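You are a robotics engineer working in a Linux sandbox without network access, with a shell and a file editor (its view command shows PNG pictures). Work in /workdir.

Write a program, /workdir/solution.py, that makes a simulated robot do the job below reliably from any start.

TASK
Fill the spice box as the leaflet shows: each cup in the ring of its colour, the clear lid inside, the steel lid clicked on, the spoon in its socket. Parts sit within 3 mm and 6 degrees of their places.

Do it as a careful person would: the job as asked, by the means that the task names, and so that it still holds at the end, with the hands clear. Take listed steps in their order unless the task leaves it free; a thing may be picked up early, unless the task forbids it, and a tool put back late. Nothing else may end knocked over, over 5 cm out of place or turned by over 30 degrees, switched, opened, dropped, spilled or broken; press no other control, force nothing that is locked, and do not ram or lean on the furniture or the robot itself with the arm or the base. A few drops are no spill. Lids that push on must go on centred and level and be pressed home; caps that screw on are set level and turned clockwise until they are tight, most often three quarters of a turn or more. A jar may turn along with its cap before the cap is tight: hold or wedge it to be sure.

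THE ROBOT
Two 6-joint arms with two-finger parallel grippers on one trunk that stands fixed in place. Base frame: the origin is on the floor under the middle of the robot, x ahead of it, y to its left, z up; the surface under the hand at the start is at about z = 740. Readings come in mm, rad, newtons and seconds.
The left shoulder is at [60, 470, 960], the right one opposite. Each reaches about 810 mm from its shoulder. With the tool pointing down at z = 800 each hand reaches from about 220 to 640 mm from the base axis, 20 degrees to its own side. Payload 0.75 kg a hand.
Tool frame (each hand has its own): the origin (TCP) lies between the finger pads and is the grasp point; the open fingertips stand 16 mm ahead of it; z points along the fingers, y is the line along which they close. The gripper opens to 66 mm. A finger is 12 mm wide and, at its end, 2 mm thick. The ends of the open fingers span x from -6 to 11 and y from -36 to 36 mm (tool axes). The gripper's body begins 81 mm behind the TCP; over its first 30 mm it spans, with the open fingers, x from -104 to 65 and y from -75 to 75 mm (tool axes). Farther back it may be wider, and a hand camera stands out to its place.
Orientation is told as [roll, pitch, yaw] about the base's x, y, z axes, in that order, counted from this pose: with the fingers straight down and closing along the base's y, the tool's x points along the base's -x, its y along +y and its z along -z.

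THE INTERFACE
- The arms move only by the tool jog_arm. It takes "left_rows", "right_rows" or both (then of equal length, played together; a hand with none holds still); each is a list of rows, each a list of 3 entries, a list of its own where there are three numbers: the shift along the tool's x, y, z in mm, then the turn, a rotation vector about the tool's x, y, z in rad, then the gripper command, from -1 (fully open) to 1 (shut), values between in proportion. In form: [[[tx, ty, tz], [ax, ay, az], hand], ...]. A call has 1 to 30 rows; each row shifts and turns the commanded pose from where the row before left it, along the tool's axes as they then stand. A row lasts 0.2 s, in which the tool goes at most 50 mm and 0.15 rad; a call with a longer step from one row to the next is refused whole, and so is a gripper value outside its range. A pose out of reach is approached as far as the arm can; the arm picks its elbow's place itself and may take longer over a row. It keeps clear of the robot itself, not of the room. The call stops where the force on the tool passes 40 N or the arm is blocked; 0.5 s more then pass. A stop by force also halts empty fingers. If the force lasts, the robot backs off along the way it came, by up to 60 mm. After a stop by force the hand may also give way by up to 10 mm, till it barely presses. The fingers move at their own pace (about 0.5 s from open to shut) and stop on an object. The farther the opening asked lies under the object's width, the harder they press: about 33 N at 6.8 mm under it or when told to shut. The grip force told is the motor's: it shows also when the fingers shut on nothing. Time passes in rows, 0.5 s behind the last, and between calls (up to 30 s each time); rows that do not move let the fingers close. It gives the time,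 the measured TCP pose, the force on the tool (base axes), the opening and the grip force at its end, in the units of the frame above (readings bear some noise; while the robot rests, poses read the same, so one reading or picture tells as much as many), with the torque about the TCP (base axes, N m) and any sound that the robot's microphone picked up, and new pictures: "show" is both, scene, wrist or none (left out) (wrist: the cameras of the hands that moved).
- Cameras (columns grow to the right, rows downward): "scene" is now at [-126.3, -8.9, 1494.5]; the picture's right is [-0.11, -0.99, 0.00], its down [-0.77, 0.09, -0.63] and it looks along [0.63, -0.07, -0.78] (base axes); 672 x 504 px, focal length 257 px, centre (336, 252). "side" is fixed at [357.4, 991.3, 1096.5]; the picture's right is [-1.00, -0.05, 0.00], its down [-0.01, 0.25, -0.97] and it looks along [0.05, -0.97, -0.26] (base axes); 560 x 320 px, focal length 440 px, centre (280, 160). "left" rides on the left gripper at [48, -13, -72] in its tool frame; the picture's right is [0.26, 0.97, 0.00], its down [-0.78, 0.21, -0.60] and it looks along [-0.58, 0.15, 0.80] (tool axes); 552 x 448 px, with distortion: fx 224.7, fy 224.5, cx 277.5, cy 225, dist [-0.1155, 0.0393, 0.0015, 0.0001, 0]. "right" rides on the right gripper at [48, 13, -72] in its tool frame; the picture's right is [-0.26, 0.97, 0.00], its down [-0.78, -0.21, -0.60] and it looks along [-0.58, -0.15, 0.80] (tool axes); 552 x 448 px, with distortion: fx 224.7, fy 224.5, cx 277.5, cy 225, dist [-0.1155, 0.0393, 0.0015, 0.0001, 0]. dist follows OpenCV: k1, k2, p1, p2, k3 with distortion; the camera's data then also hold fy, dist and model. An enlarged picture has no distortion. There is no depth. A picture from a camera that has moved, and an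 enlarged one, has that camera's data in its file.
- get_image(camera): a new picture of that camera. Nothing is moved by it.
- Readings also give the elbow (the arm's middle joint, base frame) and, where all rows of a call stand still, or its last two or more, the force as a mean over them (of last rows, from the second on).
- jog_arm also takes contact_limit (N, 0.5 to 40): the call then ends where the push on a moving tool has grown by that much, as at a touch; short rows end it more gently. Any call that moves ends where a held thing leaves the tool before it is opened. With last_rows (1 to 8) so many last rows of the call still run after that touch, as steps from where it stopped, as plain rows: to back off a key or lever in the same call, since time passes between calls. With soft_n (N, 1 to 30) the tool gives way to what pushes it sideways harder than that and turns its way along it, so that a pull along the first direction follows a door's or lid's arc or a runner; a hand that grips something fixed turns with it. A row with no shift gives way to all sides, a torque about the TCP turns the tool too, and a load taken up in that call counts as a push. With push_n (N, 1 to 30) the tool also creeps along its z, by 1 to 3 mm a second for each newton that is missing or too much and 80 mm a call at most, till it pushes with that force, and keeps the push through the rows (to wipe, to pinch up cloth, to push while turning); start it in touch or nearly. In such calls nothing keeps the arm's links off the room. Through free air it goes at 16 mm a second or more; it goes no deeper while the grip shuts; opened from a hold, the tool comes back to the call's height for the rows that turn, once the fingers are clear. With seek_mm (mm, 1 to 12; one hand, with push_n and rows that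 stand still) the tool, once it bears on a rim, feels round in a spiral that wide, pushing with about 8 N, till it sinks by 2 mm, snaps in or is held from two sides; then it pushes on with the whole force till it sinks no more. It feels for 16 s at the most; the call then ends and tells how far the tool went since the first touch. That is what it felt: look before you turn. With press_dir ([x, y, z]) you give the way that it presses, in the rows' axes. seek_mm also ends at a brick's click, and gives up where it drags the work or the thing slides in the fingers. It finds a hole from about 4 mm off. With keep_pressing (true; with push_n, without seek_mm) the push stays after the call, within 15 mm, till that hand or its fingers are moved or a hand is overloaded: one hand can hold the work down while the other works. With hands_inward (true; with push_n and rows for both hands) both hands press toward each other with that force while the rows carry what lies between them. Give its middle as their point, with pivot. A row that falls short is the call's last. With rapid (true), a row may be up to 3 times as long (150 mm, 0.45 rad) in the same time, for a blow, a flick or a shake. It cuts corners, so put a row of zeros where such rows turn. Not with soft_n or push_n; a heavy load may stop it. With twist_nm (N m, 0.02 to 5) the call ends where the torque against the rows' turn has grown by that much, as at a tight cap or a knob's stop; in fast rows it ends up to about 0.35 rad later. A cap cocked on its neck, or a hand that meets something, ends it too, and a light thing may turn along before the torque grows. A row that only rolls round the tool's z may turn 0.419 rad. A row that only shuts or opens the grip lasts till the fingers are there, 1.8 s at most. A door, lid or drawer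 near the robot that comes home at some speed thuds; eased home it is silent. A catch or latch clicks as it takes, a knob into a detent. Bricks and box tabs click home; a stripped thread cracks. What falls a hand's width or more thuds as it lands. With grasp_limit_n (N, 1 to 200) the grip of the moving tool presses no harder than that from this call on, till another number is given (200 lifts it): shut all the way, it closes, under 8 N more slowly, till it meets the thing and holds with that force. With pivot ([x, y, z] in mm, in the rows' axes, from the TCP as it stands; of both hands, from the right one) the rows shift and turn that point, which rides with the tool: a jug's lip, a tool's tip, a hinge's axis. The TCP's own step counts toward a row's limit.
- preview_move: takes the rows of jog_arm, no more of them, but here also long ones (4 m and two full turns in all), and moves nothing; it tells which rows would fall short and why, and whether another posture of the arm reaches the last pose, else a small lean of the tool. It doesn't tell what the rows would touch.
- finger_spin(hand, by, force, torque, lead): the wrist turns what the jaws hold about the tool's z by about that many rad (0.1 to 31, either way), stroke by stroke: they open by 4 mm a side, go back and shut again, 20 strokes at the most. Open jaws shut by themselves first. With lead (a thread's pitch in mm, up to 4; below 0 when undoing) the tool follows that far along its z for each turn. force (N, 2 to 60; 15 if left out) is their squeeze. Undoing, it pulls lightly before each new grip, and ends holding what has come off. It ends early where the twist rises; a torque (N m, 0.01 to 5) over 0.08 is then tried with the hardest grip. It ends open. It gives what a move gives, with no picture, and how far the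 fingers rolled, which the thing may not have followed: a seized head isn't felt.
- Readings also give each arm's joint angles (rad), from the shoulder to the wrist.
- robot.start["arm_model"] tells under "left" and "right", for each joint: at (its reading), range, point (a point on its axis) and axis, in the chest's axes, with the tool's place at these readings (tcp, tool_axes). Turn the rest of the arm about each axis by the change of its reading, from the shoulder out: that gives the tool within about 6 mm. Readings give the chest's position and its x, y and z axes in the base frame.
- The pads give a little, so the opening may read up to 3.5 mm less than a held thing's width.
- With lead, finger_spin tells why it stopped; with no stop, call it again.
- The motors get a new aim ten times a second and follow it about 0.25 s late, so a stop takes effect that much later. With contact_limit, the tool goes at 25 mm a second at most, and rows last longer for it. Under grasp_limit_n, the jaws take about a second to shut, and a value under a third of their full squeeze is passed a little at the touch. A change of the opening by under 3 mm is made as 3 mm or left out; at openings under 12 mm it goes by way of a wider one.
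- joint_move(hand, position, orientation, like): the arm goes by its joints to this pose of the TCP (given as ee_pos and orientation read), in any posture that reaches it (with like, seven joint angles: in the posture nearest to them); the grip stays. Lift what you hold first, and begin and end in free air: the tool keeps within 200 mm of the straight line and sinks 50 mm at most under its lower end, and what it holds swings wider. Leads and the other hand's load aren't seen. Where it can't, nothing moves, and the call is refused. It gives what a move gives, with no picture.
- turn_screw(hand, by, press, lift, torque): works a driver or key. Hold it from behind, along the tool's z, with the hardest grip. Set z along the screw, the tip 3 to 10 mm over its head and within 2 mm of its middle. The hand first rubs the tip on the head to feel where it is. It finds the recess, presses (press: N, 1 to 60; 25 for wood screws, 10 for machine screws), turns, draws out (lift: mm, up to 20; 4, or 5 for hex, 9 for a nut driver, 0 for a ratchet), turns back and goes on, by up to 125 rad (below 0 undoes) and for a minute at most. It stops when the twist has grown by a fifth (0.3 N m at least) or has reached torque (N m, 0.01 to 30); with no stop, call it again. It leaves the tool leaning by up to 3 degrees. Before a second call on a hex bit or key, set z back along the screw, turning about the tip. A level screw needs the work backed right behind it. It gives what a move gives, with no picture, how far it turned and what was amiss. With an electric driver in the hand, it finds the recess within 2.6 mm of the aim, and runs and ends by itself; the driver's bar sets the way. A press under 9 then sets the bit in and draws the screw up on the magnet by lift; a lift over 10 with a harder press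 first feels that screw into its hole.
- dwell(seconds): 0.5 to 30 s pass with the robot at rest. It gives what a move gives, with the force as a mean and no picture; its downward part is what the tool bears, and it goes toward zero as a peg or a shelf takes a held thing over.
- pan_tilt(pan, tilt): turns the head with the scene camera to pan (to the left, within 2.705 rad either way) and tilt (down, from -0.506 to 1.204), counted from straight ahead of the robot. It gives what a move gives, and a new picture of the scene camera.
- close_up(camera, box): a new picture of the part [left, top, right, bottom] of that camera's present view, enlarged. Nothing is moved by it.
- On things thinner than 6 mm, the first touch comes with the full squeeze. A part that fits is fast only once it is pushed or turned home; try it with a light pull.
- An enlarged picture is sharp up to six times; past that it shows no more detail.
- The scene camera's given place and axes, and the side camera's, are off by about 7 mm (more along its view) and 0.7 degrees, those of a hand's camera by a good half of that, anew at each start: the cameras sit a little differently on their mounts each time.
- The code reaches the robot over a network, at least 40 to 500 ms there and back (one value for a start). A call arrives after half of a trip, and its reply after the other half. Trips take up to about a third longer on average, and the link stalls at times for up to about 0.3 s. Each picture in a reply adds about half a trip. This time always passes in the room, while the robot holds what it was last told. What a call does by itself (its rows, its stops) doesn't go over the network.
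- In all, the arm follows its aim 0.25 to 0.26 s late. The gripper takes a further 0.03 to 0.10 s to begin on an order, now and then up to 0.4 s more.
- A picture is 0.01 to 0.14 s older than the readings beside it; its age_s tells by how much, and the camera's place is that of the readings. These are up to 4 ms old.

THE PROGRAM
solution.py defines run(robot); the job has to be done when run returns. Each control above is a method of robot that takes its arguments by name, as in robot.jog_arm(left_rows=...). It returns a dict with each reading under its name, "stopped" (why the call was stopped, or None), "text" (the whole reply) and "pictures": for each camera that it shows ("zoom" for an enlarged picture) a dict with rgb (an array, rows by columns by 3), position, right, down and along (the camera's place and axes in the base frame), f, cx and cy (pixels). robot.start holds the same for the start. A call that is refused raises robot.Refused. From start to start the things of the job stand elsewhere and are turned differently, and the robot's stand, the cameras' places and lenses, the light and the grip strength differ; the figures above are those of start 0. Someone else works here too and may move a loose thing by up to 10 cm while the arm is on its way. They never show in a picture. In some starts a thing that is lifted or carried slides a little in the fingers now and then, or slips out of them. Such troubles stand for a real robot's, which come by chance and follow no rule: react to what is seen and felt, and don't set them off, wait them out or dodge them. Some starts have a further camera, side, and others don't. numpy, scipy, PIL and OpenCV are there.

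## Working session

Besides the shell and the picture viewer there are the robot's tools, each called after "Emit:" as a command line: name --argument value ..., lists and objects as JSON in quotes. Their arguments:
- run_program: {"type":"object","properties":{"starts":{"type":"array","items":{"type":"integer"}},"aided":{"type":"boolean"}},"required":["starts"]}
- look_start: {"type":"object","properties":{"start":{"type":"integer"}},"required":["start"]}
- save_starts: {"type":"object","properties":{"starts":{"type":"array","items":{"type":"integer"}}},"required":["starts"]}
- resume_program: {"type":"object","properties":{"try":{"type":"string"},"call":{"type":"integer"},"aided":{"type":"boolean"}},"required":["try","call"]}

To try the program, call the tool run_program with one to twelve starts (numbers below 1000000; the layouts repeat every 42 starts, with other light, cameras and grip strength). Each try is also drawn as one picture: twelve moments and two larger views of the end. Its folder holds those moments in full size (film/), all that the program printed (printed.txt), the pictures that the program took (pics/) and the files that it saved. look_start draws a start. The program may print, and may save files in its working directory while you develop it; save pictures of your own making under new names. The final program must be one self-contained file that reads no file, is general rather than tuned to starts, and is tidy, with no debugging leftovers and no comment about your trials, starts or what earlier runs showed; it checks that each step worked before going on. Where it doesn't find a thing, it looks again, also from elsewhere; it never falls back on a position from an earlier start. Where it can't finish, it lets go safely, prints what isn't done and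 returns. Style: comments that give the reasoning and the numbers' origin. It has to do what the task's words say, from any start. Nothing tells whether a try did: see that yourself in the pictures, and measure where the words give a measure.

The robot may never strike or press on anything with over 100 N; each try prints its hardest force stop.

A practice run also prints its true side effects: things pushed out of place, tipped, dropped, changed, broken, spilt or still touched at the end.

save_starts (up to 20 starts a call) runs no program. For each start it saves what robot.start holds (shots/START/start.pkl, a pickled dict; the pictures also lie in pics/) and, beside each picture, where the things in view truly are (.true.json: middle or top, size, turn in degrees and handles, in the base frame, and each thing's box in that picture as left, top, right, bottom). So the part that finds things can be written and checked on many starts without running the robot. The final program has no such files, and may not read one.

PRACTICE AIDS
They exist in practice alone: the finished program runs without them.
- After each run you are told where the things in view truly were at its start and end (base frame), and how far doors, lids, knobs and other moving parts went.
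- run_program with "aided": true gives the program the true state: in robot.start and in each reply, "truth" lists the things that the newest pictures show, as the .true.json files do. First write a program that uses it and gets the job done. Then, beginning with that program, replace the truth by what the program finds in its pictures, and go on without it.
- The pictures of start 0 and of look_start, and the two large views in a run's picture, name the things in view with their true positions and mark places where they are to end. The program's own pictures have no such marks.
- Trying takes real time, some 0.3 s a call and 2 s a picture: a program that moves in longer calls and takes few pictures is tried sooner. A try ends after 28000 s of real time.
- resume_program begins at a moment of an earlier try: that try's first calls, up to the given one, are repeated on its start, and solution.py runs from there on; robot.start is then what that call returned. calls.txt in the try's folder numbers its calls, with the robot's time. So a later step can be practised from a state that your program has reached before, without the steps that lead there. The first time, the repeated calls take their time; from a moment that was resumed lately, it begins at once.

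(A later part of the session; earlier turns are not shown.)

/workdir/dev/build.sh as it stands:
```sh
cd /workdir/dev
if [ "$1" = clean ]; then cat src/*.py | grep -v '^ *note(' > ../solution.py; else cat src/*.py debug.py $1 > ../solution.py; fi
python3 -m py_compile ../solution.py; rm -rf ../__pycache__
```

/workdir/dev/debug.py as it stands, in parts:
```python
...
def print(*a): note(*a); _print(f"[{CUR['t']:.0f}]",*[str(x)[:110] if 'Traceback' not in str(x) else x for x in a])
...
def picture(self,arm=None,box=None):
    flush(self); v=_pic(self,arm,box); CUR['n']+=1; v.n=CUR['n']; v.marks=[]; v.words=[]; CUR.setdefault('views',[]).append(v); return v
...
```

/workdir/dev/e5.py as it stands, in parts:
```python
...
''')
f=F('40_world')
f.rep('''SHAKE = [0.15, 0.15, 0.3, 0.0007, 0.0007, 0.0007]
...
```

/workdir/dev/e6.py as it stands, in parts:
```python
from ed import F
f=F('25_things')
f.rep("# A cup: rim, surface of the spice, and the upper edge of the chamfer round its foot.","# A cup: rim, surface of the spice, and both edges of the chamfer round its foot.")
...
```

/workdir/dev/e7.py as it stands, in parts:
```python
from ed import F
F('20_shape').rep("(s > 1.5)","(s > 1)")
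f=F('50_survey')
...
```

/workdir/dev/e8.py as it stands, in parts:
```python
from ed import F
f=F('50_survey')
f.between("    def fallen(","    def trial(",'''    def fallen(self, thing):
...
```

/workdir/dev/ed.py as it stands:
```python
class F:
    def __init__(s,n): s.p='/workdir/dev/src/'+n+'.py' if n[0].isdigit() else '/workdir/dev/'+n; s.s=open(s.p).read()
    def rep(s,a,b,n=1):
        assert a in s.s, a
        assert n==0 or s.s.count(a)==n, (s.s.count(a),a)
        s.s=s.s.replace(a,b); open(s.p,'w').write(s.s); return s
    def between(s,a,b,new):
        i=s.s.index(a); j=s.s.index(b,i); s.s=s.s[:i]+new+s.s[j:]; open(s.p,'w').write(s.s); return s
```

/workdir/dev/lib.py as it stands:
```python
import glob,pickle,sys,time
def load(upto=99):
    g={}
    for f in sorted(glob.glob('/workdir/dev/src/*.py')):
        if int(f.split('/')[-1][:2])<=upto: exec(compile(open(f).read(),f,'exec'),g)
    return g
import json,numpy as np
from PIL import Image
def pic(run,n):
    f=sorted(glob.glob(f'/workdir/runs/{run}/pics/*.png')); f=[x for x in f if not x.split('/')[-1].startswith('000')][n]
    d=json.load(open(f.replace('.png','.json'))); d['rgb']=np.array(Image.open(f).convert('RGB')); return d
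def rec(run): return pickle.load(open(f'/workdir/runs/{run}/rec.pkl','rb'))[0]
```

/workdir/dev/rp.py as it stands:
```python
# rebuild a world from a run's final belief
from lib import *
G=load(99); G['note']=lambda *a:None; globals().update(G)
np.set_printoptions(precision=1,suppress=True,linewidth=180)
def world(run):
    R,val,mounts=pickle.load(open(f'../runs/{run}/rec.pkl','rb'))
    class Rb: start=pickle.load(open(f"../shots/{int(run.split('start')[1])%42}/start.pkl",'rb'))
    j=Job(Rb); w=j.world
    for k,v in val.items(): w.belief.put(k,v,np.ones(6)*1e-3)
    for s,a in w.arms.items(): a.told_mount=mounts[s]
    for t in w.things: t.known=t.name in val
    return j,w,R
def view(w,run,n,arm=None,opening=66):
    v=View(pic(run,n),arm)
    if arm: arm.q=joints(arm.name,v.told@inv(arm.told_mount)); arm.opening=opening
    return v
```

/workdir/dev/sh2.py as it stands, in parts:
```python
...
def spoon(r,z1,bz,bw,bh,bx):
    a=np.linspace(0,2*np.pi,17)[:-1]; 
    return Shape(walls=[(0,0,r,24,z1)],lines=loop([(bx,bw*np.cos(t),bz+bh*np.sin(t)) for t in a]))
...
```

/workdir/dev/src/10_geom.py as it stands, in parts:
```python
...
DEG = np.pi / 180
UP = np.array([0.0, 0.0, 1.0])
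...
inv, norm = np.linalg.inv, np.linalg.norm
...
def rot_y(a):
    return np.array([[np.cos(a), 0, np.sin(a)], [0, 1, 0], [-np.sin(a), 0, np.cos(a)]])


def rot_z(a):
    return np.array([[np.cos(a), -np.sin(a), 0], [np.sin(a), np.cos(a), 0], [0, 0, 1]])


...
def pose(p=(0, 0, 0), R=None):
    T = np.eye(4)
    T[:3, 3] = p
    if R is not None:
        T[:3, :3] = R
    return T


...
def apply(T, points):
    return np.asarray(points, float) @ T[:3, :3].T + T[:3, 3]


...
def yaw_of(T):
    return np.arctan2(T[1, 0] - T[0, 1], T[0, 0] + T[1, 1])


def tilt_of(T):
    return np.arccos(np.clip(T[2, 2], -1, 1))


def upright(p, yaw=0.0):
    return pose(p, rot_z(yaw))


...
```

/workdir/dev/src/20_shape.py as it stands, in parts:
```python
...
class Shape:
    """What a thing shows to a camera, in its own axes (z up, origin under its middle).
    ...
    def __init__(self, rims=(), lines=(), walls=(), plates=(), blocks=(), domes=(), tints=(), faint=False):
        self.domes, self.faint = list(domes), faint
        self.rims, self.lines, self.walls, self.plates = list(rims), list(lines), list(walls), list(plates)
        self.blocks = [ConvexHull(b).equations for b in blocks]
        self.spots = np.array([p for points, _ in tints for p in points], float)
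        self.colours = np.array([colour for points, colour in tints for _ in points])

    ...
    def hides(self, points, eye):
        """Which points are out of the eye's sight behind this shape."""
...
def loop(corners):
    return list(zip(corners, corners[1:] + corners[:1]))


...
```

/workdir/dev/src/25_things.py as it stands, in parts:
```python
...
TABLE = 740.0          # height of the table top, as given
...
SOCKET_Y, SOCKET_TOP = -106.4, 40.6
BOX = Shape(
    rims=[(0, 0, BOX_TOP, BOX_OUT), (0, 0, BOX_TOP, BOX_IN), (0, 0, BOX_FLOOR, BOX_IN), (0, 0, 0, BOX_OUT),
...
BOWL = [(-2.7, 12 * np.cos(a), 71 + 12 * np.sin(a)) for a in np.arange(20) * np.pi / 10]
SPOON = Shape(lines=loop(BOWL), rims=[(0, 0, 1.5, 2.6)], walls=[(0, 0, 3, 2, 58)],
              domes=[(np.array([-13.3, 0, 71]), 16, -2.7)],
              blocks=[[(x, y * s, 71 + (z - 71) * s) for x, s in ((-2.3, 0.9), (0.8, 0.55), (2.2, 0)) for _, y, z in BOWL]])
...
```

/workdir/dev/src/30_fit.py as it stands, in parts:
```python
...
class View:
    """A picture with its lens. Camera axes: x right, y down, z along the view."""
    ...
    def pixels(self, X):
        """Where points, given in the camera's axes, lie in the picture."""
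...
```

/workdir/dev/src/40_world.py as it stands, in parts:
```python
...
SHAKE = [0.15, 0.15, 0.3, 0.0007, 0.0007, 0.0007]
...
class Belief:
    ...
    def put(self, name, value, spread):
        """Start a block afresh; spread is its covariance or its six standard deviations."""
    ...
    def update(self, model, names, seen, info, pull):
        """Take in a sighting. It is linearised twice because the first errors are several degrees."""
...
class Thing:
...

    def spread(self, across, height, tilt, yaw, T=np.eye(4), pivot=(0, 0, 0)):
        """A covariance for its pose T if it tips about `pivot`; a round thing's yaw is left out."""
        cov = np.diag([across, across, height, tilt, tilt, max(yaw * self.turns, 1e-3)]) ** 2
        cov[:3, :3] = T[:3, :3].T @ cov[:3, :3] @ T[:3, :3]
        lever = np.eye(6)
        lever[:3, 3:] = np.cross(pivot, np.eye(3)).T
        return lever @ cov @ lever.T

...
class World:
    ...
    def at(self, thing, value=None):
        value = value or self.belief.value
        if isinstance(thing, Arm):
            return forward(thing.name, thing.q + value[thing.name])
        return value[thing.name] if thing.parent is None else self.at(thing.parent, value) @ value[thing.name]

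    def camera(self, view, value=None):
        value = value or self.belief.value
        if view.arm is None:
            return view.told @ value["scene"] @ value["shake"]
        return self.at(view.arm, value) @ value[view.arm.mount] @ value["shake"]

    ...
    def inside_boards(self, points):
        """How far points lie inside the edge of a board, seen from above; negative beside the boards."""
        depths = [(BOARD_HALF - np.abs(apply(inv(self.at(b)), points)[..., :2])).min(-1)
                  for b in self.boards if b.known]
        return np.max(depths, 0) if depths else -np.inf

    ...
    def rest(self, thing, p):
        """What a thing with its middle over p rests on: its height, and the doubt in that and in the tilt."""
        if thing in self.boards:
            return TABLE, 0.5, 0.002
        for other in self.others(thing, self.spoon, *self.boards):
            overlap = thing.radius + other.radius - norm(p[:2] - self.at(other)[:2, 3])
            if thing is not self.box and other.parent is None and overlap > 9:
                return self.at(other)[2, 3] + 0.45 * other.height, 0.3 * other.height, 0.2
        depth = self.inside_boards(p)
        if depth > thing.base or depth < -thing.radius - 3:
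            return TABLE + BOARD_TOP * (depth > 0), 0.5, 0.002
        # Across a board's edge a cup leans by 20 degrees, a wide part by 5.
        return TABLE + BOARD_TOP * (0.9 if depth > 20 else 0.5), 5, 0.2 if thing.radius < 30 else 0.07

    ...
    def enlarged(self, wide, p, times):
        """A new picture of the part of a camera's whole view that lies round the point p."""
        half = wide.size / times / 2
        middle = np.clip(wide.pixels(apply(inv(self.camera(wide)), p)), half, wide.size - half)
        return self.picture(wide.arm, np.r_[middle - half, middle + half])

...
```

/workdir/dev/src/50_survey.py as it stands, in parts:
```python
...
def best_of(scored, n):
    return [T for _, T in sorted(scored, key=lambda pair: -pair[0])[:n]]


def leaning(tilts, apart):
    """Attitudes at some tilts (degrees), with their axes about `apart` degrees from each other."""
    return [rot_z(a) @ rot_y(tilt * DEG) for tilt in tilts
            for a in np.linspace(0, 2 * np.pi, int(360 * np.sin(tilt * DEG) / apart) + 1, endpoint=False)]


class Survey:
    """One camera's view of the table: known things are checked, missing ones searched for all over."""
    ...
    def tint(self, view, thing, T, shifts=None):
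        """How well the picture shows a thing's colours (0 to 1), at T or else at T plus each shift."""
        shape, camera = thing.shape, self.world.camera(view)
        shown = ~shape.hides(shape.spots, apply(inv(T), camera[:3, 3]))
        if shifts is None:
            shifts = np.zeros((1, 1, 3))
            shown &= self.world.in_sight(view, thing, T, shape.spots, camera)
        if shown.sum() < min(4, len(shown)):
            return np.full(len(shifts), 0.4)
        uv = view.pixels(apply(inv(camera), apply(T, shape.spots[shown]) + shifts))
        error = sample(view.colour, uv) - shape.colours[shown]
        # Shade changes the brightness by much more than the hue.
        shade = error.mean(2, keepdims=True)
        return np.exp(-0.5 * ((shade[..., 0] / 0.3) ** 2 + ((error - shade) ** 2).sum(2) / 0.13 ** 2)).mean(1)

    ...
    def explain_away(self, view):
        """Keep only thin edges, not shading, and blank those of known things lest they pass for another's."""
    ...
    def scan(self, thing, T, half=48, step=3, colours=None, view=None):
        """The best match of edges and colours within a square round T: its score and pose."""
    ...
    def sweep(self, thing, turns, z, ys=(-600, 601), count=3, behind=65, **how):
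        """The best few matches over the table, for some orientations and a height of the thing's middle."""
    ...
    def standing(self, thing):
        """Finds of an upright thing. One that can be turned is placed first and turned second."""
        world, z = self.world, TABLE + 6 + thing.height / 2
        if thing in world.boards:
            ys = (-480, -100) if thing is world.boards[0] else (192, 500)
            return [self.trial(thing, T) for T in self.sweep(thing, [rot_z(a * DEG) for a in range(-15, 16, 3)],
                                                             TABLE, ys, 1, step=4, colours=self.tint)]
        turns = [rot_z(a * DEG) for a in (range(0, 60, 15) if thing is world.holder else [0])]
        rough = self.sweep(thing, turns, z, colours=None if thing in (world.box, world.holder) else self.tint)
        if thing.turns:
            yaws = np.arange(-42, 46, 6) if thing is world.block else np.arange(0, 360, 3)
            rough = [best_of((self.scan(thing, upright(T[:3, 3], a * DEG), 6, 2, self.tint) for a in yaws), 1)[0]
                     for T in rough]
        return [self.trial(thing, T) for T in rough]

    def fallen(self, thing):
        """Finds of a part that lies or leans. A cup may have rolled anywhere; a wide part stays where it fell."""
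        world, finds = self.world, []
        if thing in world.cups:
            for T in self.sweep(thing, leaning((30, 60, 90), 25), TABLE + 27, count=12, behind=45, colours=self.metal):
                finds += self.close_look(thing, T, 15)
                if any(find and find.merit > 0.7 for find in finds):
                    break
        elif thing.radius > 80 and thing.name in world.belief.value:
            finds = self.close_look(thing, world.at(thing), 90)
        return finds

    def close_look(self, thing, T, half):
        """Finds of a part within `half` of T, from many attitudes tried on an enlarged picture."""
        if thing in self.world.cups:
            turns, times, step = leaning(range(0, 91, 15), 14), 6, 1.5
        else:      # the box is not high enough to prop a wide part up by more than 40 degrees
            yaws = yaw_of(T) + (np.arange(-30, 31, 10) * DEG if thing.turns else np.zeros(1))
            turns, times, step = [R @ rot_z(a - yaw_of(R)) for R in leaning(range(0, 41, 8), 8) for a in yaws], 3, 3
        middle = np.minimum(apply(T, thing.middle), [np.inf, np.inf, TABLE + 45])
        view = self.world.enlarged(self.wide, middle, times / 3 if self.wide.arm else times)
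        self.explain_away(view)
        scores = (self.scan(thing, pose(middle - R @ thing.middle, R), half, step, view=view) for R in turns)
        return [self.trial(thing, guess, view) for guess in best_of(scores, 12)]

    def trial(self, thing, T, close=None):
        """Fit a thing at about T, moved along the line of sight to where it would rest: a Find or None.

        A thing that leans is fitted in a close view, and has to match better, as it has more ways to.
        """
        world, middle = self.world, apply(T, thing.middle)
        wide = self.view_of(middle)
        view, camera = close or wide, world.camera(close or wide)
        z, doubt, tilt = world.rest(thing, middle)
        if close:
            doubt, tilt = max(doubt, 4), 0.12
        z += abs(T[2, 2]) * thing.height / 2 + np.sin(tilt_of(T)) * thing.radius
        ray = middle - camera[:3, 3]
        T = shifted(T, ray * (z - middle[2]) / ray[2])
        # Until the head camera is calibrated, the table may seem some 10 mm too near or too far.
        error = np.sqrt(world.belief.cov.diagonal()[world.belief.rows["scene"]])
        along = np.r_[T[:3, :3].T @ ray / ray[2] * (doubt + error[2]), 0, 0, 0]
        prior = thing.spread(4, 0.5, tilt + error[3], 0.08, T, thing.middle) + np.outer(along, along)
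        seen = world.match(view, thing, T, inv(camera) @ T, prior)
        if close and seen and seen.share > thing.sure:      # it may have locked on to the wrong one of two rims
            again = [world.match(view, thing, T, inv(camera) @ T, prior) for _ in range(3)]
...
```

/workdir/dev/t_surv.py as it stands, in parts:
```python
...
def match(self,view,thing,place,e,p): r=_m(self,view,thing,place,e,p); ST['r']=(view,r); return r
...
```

View /workdir/dev/m.png

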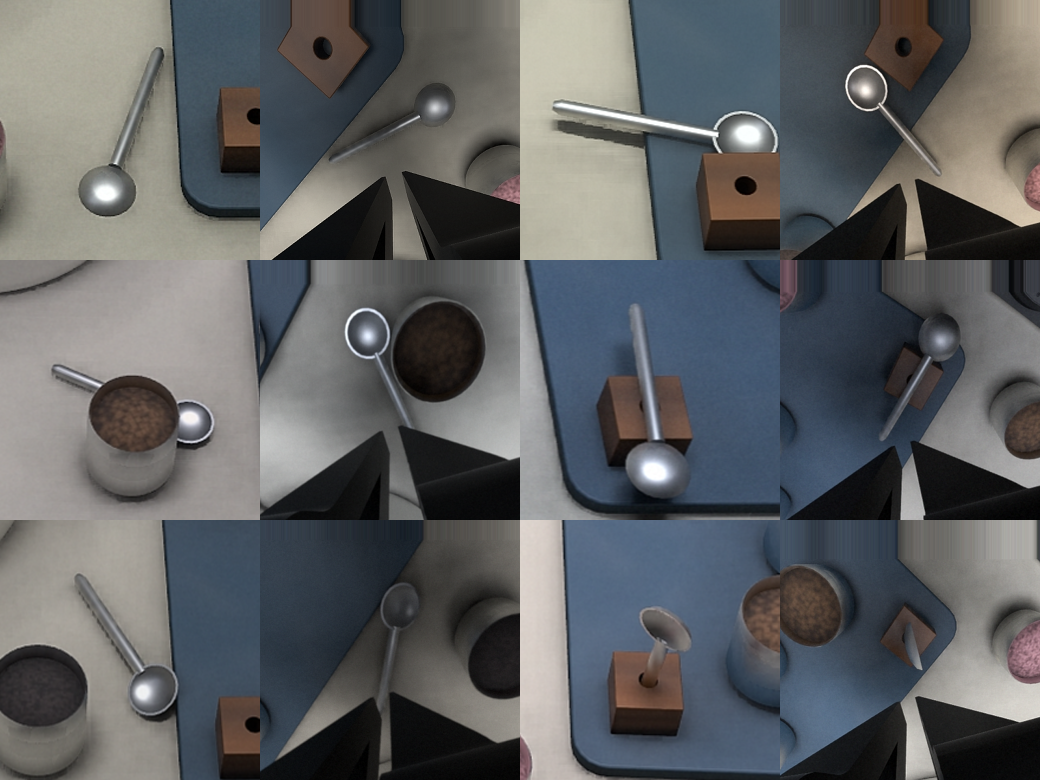

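```bash
cd /workdir/dev; cp -r src src_019; python3 - <<'E'
from ed import F
f=F('40_world')
f.rep('''    def spread(self, across''','''    def middle_height(self, T):
        """How high its middle is above what it rests on. The spoon lies on its handle, 6 mm thick."""
        return abs(T[2, 2]) * self.height / 2 + np.sin(tilt_of(T)) * (3 if self.shape is SPOON else self.radius)

    def spread(self, across''')
f.rep('''        depth = self.inside_boards(p)
        if depth > thing.base or''','''        if thing is self.spoon:      # on the table, on a board, across its edge or in the socket
            return TABLE + 5, 6, 0.07
        depth = self.inside_boards(p)
        if depth > thing.base or''')
f=F('25_things')
f.rep('''BOX = Shape(''','''SOCKET = pose((0, SOCKET_Y, 10))      # the spoon's pose in it
BOX = Shape(''')
f=F('50_survey')
f.rep('''        turns = [rot_z(a * DEG) for a in (range(0, 60, 15)''','''        if thing is world.spoon:      # it stands only in its block or in the socket
            holes = [world.at(t) @ T for t, T in ((world.block, pose()), (world.box, SOCKET)) if t.known]
            return [find for T in holes for find in self.close_look(thing, T, 6)]
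        turns = [rot_z(a * DEG) for a in (range(0, 60, 15)''')
f.between('    def fallen(self','    def trial(self','''    def fallen(self, thing):
        """Finds of a part that lies or leans. A small one may have rolled anywhere; a wide one stays where it fell."""
        world, finds = self.world, []
        if thing in world.cups:
            rough = self.sweep(thing, leaning((30, 60, 90), 25), TABLE + 27, count=12, behind=45, colours=self.metal)
        elif thing is world.spoon:
            rough = self.sweep(thing, leaning([90], 4), TABLE + 8, count=6, behind=45)
        else:
            rough = [world.at(thing)] if thing.radius > 80 and thing.name in world.belief.value else []
        for T in rough:
            finds += self.close_look(thing, T, 90 if thing.radius > 80 else 15)
            if any(find and find.merit > 0.7 for find in finds):
                break
        return finds

    def close_look(self, thing, T, half):
        """Finds of a part within `half` of T, from many attitudes tried on an enlarged picture."""
        if thing in self.world.cups:
            turns, times, step = leaning(range(0, 91, 15), 14), 6, 1.5
        elif thing is self.world.spoon:      # a lying one has its hollow up or down
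            yaws = np.arange(0, 360, 20 if tilt_of(T) < 1 else 180) * DEG
            near = leaning((0, 6), 6) if tilt_of(T) < 1 else leaning(range(0, 21, 4), 4)
            turns, times, step = [T[:3, :3] @ R @ rot_z(a - yaw_of(R)) for R in near for a in yaws], 6, 1.5
        else:      # the box is not high enough to prop a wide part up by more than 40 degrees
            yaws = yaw_of(T) + (np.arange(-30, 31, 10) * DEG if thing.turns else np.zeros(1))
            turns, times, step = [R @ rot_z(a - yaw_of(R)) for R in leaning(range(0, 41, 8), 8) for a in yaws], 3, 3
        middle = np.minimum(apply(T, thing.middle), [np.inf, np.inf, TABLE + 52])
        view = self.world.enlarged(self.wide, middle, times / 3 if self.wide.arm else times)
        self.explain_away(view)
        scores = (self.scan(thing, pose(middle - R @ thing.middle, R), half, step, view=view) for R in turns)
        return [self.trial(thing, guess, view) for guess in best_of(scores, 12)]

''')
f.rep('''        z += abs(T[2, 2]) * thing.height / 2 + np.sin(tilt_of(T)) * thing.radius
''','''        z += thing.middle_height(T)
''')
f.rep('''        shape, camera = thing.shape, self.world.camera(view)
        shown = ~shape.hides(shape.spots,''','''        shape, camera = thing.shape, self.world.camera(view)
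        shown = ~shape.hides(shape.spots,''')
f.rep("if shown.sum() < min(4, len(shown)):","if shown.sum() < np.clip(len(shown), 1, 4):")
f=F('20_shape')
f.rep("self.spots = np.array([p for points, _ in tints for p in points], float)","self.spots = np.reshape([p for points, _ in tints for p in points], (-1, 3))")
E
cat > t_spn.py <<'E'
# offline: find the dropped spoon in run 020's pictures
from rp import *
import re,json
def truth(run,n):
    f=sorted(glob.glob(f'/workdir/runs/{run}/pics/*.png')); f=[x for x in f if not x.split('/')[-1].startswith('000')]
    return f
for s in sys.argv[1:]:
    run=f'020_start{s}'; j,w,R=world(run); C=[r for r in R if r[0]=='cam']; n=C[0][1]; c=C[0][4]
    w.spoon.known=False; w.table_edge=255
    class Rb:
        k=0
        def close_up(s,camera,box):
            s.k+=1
            if s.k<=3: return {'pictures':{'zoom':pic(run,n-4+s.k)}}
            m=(np.array(box[:2])+box[2:])/2; d=np.r_[(m-full.centre)/full.focal,1]
            def off(p): v=View(p); return np.abs(v.pixels(inv(v.told)[:3,:3]@full.told[:3,:3]@d*900)-v.size/2).max()
            p=pic(run,n+1)
            if off(p)>170: p=min((pic(run,n-4+k) for k in (1,2,3)),key=off)
            return {'pictures':{'zoom':p}}
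    full=View(pic(run,0)); w.robot=Rb(); sv=Survey(w,full); t0=time.time()
    for v in sv.views: sv.explain_away(v)
    for fn in (sv.standing,sv.fallen):
        F=[f for f in fn(w.spoon) if f]; F.sort(key=lambda f:-f.merit); out=[]
        for f in F:
            X=w.camera(f.view)@f.seen.pose
            o=f"{f.merit*100:.0f} e{(apply(X,w.spoon.middle)-c).round().astype(int)} t{tilt_of(X)/DEG:.0f} "+(f"up{-X[2,0]:.1f}" if tilt_of(X)>1 else f"y{yaw_of(X)/DEG:.0f}")
            key=(round(-X[2,0]) if tilt_of(X)>1 else round(yaw_of(X)/1.5), norm(apply(X,w.spoon.middle)-c)<25)
            if key not in [k for k,_ in out]: out.append((key,o))
        print(s,fn.__name__,len(F),[o for _,o in out],f'{time.time()-t0:.0f}s',flush=True)
E
sh build.sh; python3 t_spn.py 5 8 9 13 > a.txt 2>&1 & python3 t_spn.py 17 11 0 3 > b.txt 2>&1; wait; cat a.txt b.txt
```

```text
5 standing 0 [] 8s
5 fallen 12 ['85 e[-1  0  2] t91 up-1.0', '81 e[-3  1  0] t90 up1.0'] 88s
8 standing 0 [] 11s
8 fallen 20 ['72 e[ 286 -453   -1] t127 up0.8', '66 e[ 291 -441    8] t103 up-1.0'] 111s
9 standing 0 [] 9s
9 fallen 22 ['73 e[289 623  15] t86 up1.0', '66 e[311 630   3] t68 up-0.9'] 90s
13 standing 5 ['80 e[-9 10 28] t36 y-88', '79 e[-2  8 23] t22 y-92'] 10s
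13 fallen 21 ['74 e[364 760 -25] t62 up-0.9', '69 e[352 756 -18] t67 up0.9'] 95s
17 standing 0 [] 7s
17 fallen 12 ['83 e[ 8  4 -5] t88 up-1.0', '82 e[ 5  2 -5] t85 up1.0'] 87s
11 standing 7 ['81 e[-8 -1  7] t7 y-40', '72 e[-13   1   8] t9 y144'] 11s
11 fallen 39 ['75 e[ 232 -394  -41] t88 up-1.0', '75 e[ 231 -390  -44] t92 up1.0'] 116s
0 standing 4 ['74 e[  0 -15   5] t8 y4'] 10s
0 fallen 37 ['77 e[ 245 -390  -38] t88 up1.0', '69 e[ 252 -389  -43] t94 up-1.0'] 109s
3 standing 8 ['77 e[-7  2 11] t9 y-4'] 11s
3 fallen 12 ['70 e[327 733 -34] t102 up1.0'] 85s
```

```bash
cd /workdir/dev; cat > t_side.py <<'E'
from rp import *
import cv2
TR={5:(-110,-1),8:(166,1),9:(154,1),13:(-92,-1),17:(119,-1),0:(3,0),3:(-3,0),11:(-38,0)}
def mk(inner):
    L=loop(BOWL)+(loop([(x,y*inner/12,71+(z-71)*inner/12) for x,y,z in BOWL]) if inner else [])
    SPOON.lines=L
ims=[]
for s in map(int,sys.argv[1:]):
    run=f'020_start{s}'; j,w,R=world(run); C=[r for r in R if r[0]=='cam' and r[3]=='spoon']; c=C[0][4]; arm=w.arms['right']
    for r in C[:1]+C[2:]:
        v=view(w,run,r[1]+1,None if r is C[0] else arm,4.5); cam=r[2]; out=[]
        w.belief.put('shake',pose(),SHAKE)
        for inner in (0,10.4):
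            mk(inner); best={}
            for side in (0,1):
                B=[]
                for flip in (0,1):
                    a=TR[s][0]*DEG+flip*np.pi
                    Rm=rot_z(a)@rot_y(np.pi/2)@rot_z(side*np.pi) if TR[s][1] else rot_z(TR[s][0]*DEG+side*np.pi)
                    T=pose(c-Rm@w.spoon.middle,Rm); pr=w.spoon.spread(4,3,0.1,0.12,T,w.spoon.middle)
                    for k in range(2):
                        e=w.match(v,w.spoon,T,inv(cam)@T,pr)
                        if e: B.append(e)
                e=max(B,key=lambda e:e.share,default=None); best[side]=e
            out.append(' '.join(f'{e.share*100:.0f}' if e else '-' for e in best.values()))
        print(s,'hollow',['asis','up','down'][TR[s][1]],'head' if r is C[0] else 'hand',int(v.focal[0]),out,flush=True)
E
export OMP_NUM_THREADS=1 OPENBLAS_NUM_THREADS=1; python3 t_side.py 5 8 9 13 > a.txt 2>&1 & python3 t_side.py 17 11 0 3 > b.txt 2>&1; wait; cat a.txt b.txt
```

```text
5 hollow down head 1737 ['30 31', '31 28']
5 hollow down hand 224 ['40 35', '27 37']
5 hollow down hand 414 ['29 29', '38 28']
5 hollow down hand 224 ['37 37', '35 43']
5 hollow down hand 414 ['38 39', '38 45']
8 hollow up head 2002 ['36 45', '30 43']
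8 hollow up hand 224 ['33 31', '28 30']
8 hollow up hand 414 ['43 42', '36 45']
8 hollow up hand 224 ['42 43', '27 31']
8 hollow up hand 414 ['46 44', '41 43']
9 hollow up head 1546 ['38 75', '32 29']
9 hollow up hand 224 ['19 16', '14 20']
9 hollow up hand 414 ['31 9', '10 10']
9 hollow up hand 224 ['30 37', '30 33']
9 hollow up hand 414 ['29 30', '26 26']
13 hollow down head 1818 ['32 28', '32 35']
13 hollow down hand 224 ['29 29', '28 29']
13 hollow down hand 414 ['23 26', '26 23']
13 hollow down hand 224 ['45 45', '41 50']
13 hollow down hand 414 ['42 41', '41 41']
17 hollow down head 1664 ['38 36', '40 38']
17 hollow down hand 224 ['31 32', '26 33']
17 hollow down hand 414 ['28 27', '29 30']
17 hollow down hand 224 ['27 36', '31 35']
17 hollow down hand 414 ['33 29', '34 32']
11 hollow asis head 1712 ['82 74', '77 75']
11 hollow asis hand 224 ['83 65', '58 56']
11 hollow asis hand 414 ['81 66', '84 55']
11 hollow asis hand 224 ['41 43', '40 41']
11 hollow asis hand 414 ['87 58', '89 51']
0 hollow asis head 1543 ['47 40', '65 56']
0 hollow asis hand 224 ['54 55', '52 58']
0 hollow asis hand 414 ['81 56', '77 58']
0 hollow asis hand 224 ['67 78', '53 49']
0 hollow asis hand 414 ['68 70', '64 68']
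3 hollow asis head 1811 ['81 68', '74 63']
3 hollow asis hand 224 ['56 72', '63 68']
3 hollow asis hand 414 ['75 74', '75 72']
3 hollow asis hand 224 ['49 50', '38 61']
3 hollow asis hand 414 ['61 58', '51 51']
```

```bash
cd /workdir/dev; sed -i 's/a=TR\[s\]\[0\]\*DEG+flip/a=(TR[s][0]+90)*DEG+flip/' t_side.py; export OMP_NUM_THREADS=1 OPENBLAS_NUM_THREADS=1; python3 t_side.py 5 8 9 > a.txt 2>&1 & python3 t_side.py 13 17 > b.txt 2>&1; wait; cat a.txt b.txt; rm -f m.png; python3 - <<'E'
from lib import *
G=load(60); globals().update(G)
ims=[]
for s,ks in ((8,(0,3,5)),(5,(0,3,5)),(3,(0,3,5)),(0,(0,3,5))):
    run=f'020_start{s}'; C=[r for r in rec(run) if r[0]=='cam']
    for k in ks:
        _,n,cam,name,c=C[k]; p=pic(run,n+1); v=View(p); X=apply(inv(cam),c+(UP*25 if s in(0,3) else 0)); u=v.pixels(X); h=int(55*v.focal[0]/X[2]*(0.6 if s in(0,3) else 1))
        im=cv2.getRectSubPix(p['rgb'],(2*h,2*h),tuple(map(float,u))); ims.append(cv2.resize(im,(250,250),interpolation=cv2.INTER_CUBIC))
cv2.imwrite('m.png',np.vstack([np.hstack(ims[i:i+6]) for i in (0,6)])[...,::-1])
E
```

```text
5 hollow down head 1737 ['79 85', '72 85']
5 hollow down hand 224 ['74 72', '52 71']
5 hollow down hand 414 ['76 79', '66 79']
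5 hollow down hand 224 ['75 68', '71 73']
5 hollow down hand 414 ['64 65', '60 64']
8 hollow up head 2002 ['85 83', '83 83']
8 hollow up hand 224 ['73 68', '81 71']
8 hollow up hand 414 ['90 83', '84 83']
8 hollow up hand 224 ['87 86', '90 83']
8 hollow up hand 414 ['89 84', '80 86']
9 hollow up head 1546 ['88 78', '88 83']
9 hollow up hand 224 ['81 78', '76 81']
9 hollow up hand 414 ['74 73', '80 73']
9 hollow up hand 224 ['69 69', '69 68']
9 hollow up hand 414 ['82 75', '77 75']
13 hollow down head 1818 ['67 73', '54 72']
13 hollow down hand 224 ['66 68', '46 67']
13 hollow down hand 414 ['82 82', '69 82']
13 hollow down hand 224 ['69 73', '57 71']
13 hollow down hand 414 ['81 81', '73 82']
17 hollow down head 1664 ['80 80', '79 80']
17 hollow down hand 224 ['63 65', '52 64']
17 hollow down hand 414 ['72 69', '67 69']
17 hollow down hand 224 ['68 52', '51 56']
17 hollow down hand 414 ['79 68', '73 68']
```

View /workdir/dev/m.png

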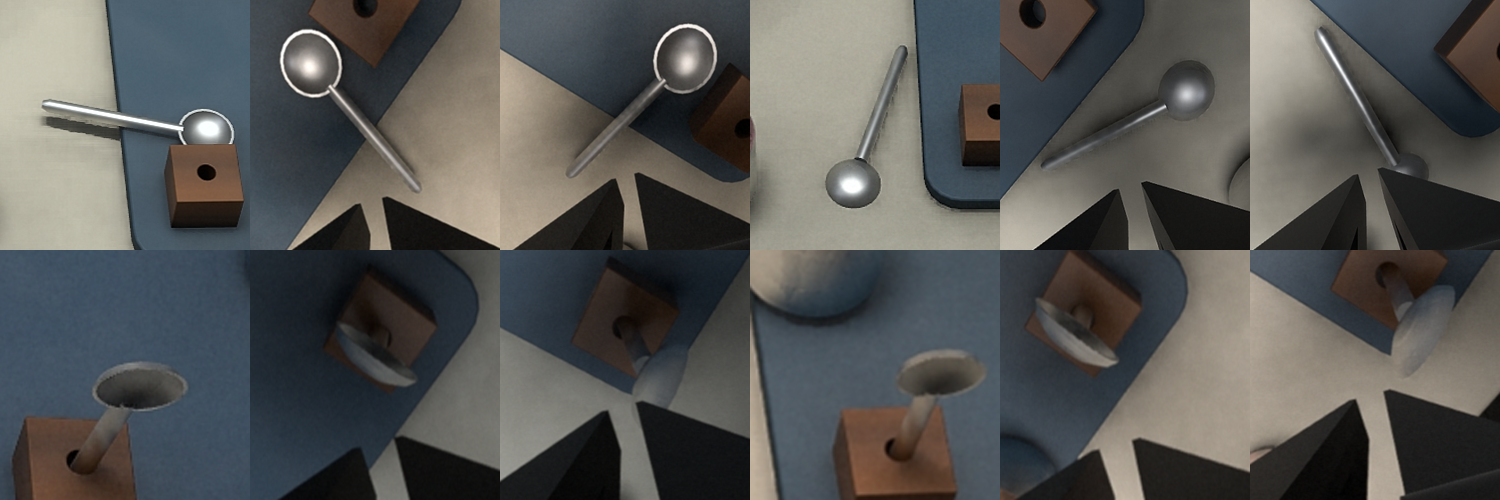

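```bash
cd /workdir/dev; cat > t_side2.py <<'E'
from rp import *
for run in sys.argv[1:]:
    j,w,R=world(run); op={}; out=[]
    for t in w.things:
        if t is not w.spoon: t.known=False
    for r in R:
        if r[0]=='read': op[r[2]]=r[5]
        if r[0]=='see' and r[6]=='spoon' and r[3]:
            arm=w.arms[r[3]]; v=view(w,run,r[2],arm,op[r[3]]); assert np.allclose(v.told,r[5],atol=0.5)
            C=r[9][0]; T=w.camera(v)@C; pr=w.spoon.spread(1.5,1.5,0.03,0.05,pivot=70*UP); S=[]
            for y in (0,np.pi):
                F=upright((0,0,0),y); e=w.match(v,w.spoon,T@F,C@F,pr); S.append(e.share if e else 0)
            out.append(f"{(r[7] or '-')[:3]}{int(v.focal[0])//100}:{S[0]*100:.0f}/{S[1]*100:.0f}")
    print(run[-8:],*out,flush=True)
E
export OMP_NUM_THREADS=1 OPENBLAS_NUM_THREADS=1; python3 t_side2.py $(cd ../runs; ls -d 016*) > a.txt 2>&1 & python3 t_side2.py $(cd ../runs; ls -d 019*) > b.txt 2>&1; wait; cat a.txt b.txt
```

```text
_start42 spo2:80/53 spo4:87/59 rig4:93/84 rig4:91/85 box4:67/65
_start45 spo2:77/56 spo4:85/60 rig4:93/84 rig4:93/90 box4:78/57
_start46 spo2:77/58 spo4:86/67 rig4:92/87 rig4:92/93 box4:82/62
_start47 spo2:73/50 spo4:86/65 rig4:97/97 rig4:97/97 box4:83/75
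_start50 spo2:60/44 spo4:76/48 rig4:87/82 rig4:87/87 box4:72/52
_start51 spo2:75/53 spo4:83/58 rig4:96/87 rig4:93/88 box4:75/62
_start52 spo2:75/57 spo4:79/51 rig4:88/84 rig4:87/84 box4:68/65
_start53 spo2:75/53 spo4:86/58 rig4:89/82 rig4:92/89 box4:77/54
_start56 spo2:83/68 spo4:88/65 rig4:91/83 rig4:95/92 box4:69/58
_start59 spo2:74/50 spo4:85/56 rig4:92/83 rig4:90/85 box4:83/62
_start60 spo2:72/49 spo4:82/58 rig4:90/84 rig4:90/84 box4:79/65
_start61 spo2:71/38 spo4:80/53 rig4:85/78 rig4:88/82 box4:75/62
9_start1 spo2:78/42 spo4:82/53 box4:80/81
start101 spo2:71/51 spo4:84/57 rig4:89/90 rig4:92/92 box4:76/55
_start15 spo2:71/59 spo4:62/29 rig4:70/65 rig4:77/77 box4:50/58
_start48 spo2:67/41 spo4:82/62 rig4:91/84 rig4:87/87 box4:73/43
_start57 spo2:71/61 spo4:85/58 rig4:94/90 rig4:90/91 box4:81/61
9_start6 spo2:73/57 spo4:88/63 rig4:94/85 rig4:88/86 box4:75/53
9_start7 spo2:75/43 spo4:81/48 rig4:89/89 rig4:89/89 box4:70/56
_start84 spo2:67/64 spo4:80/58 rig4:92/85 rig4:82/80 box4:72/53
_start92 spo2:74/57 spo4:86/60 rig4:94/86 rig4:92/85 box4:81/52
_start94 spo2:73/59 spo4:81/57 rig4:95/93 rig4:93/91 box4:76/64
```

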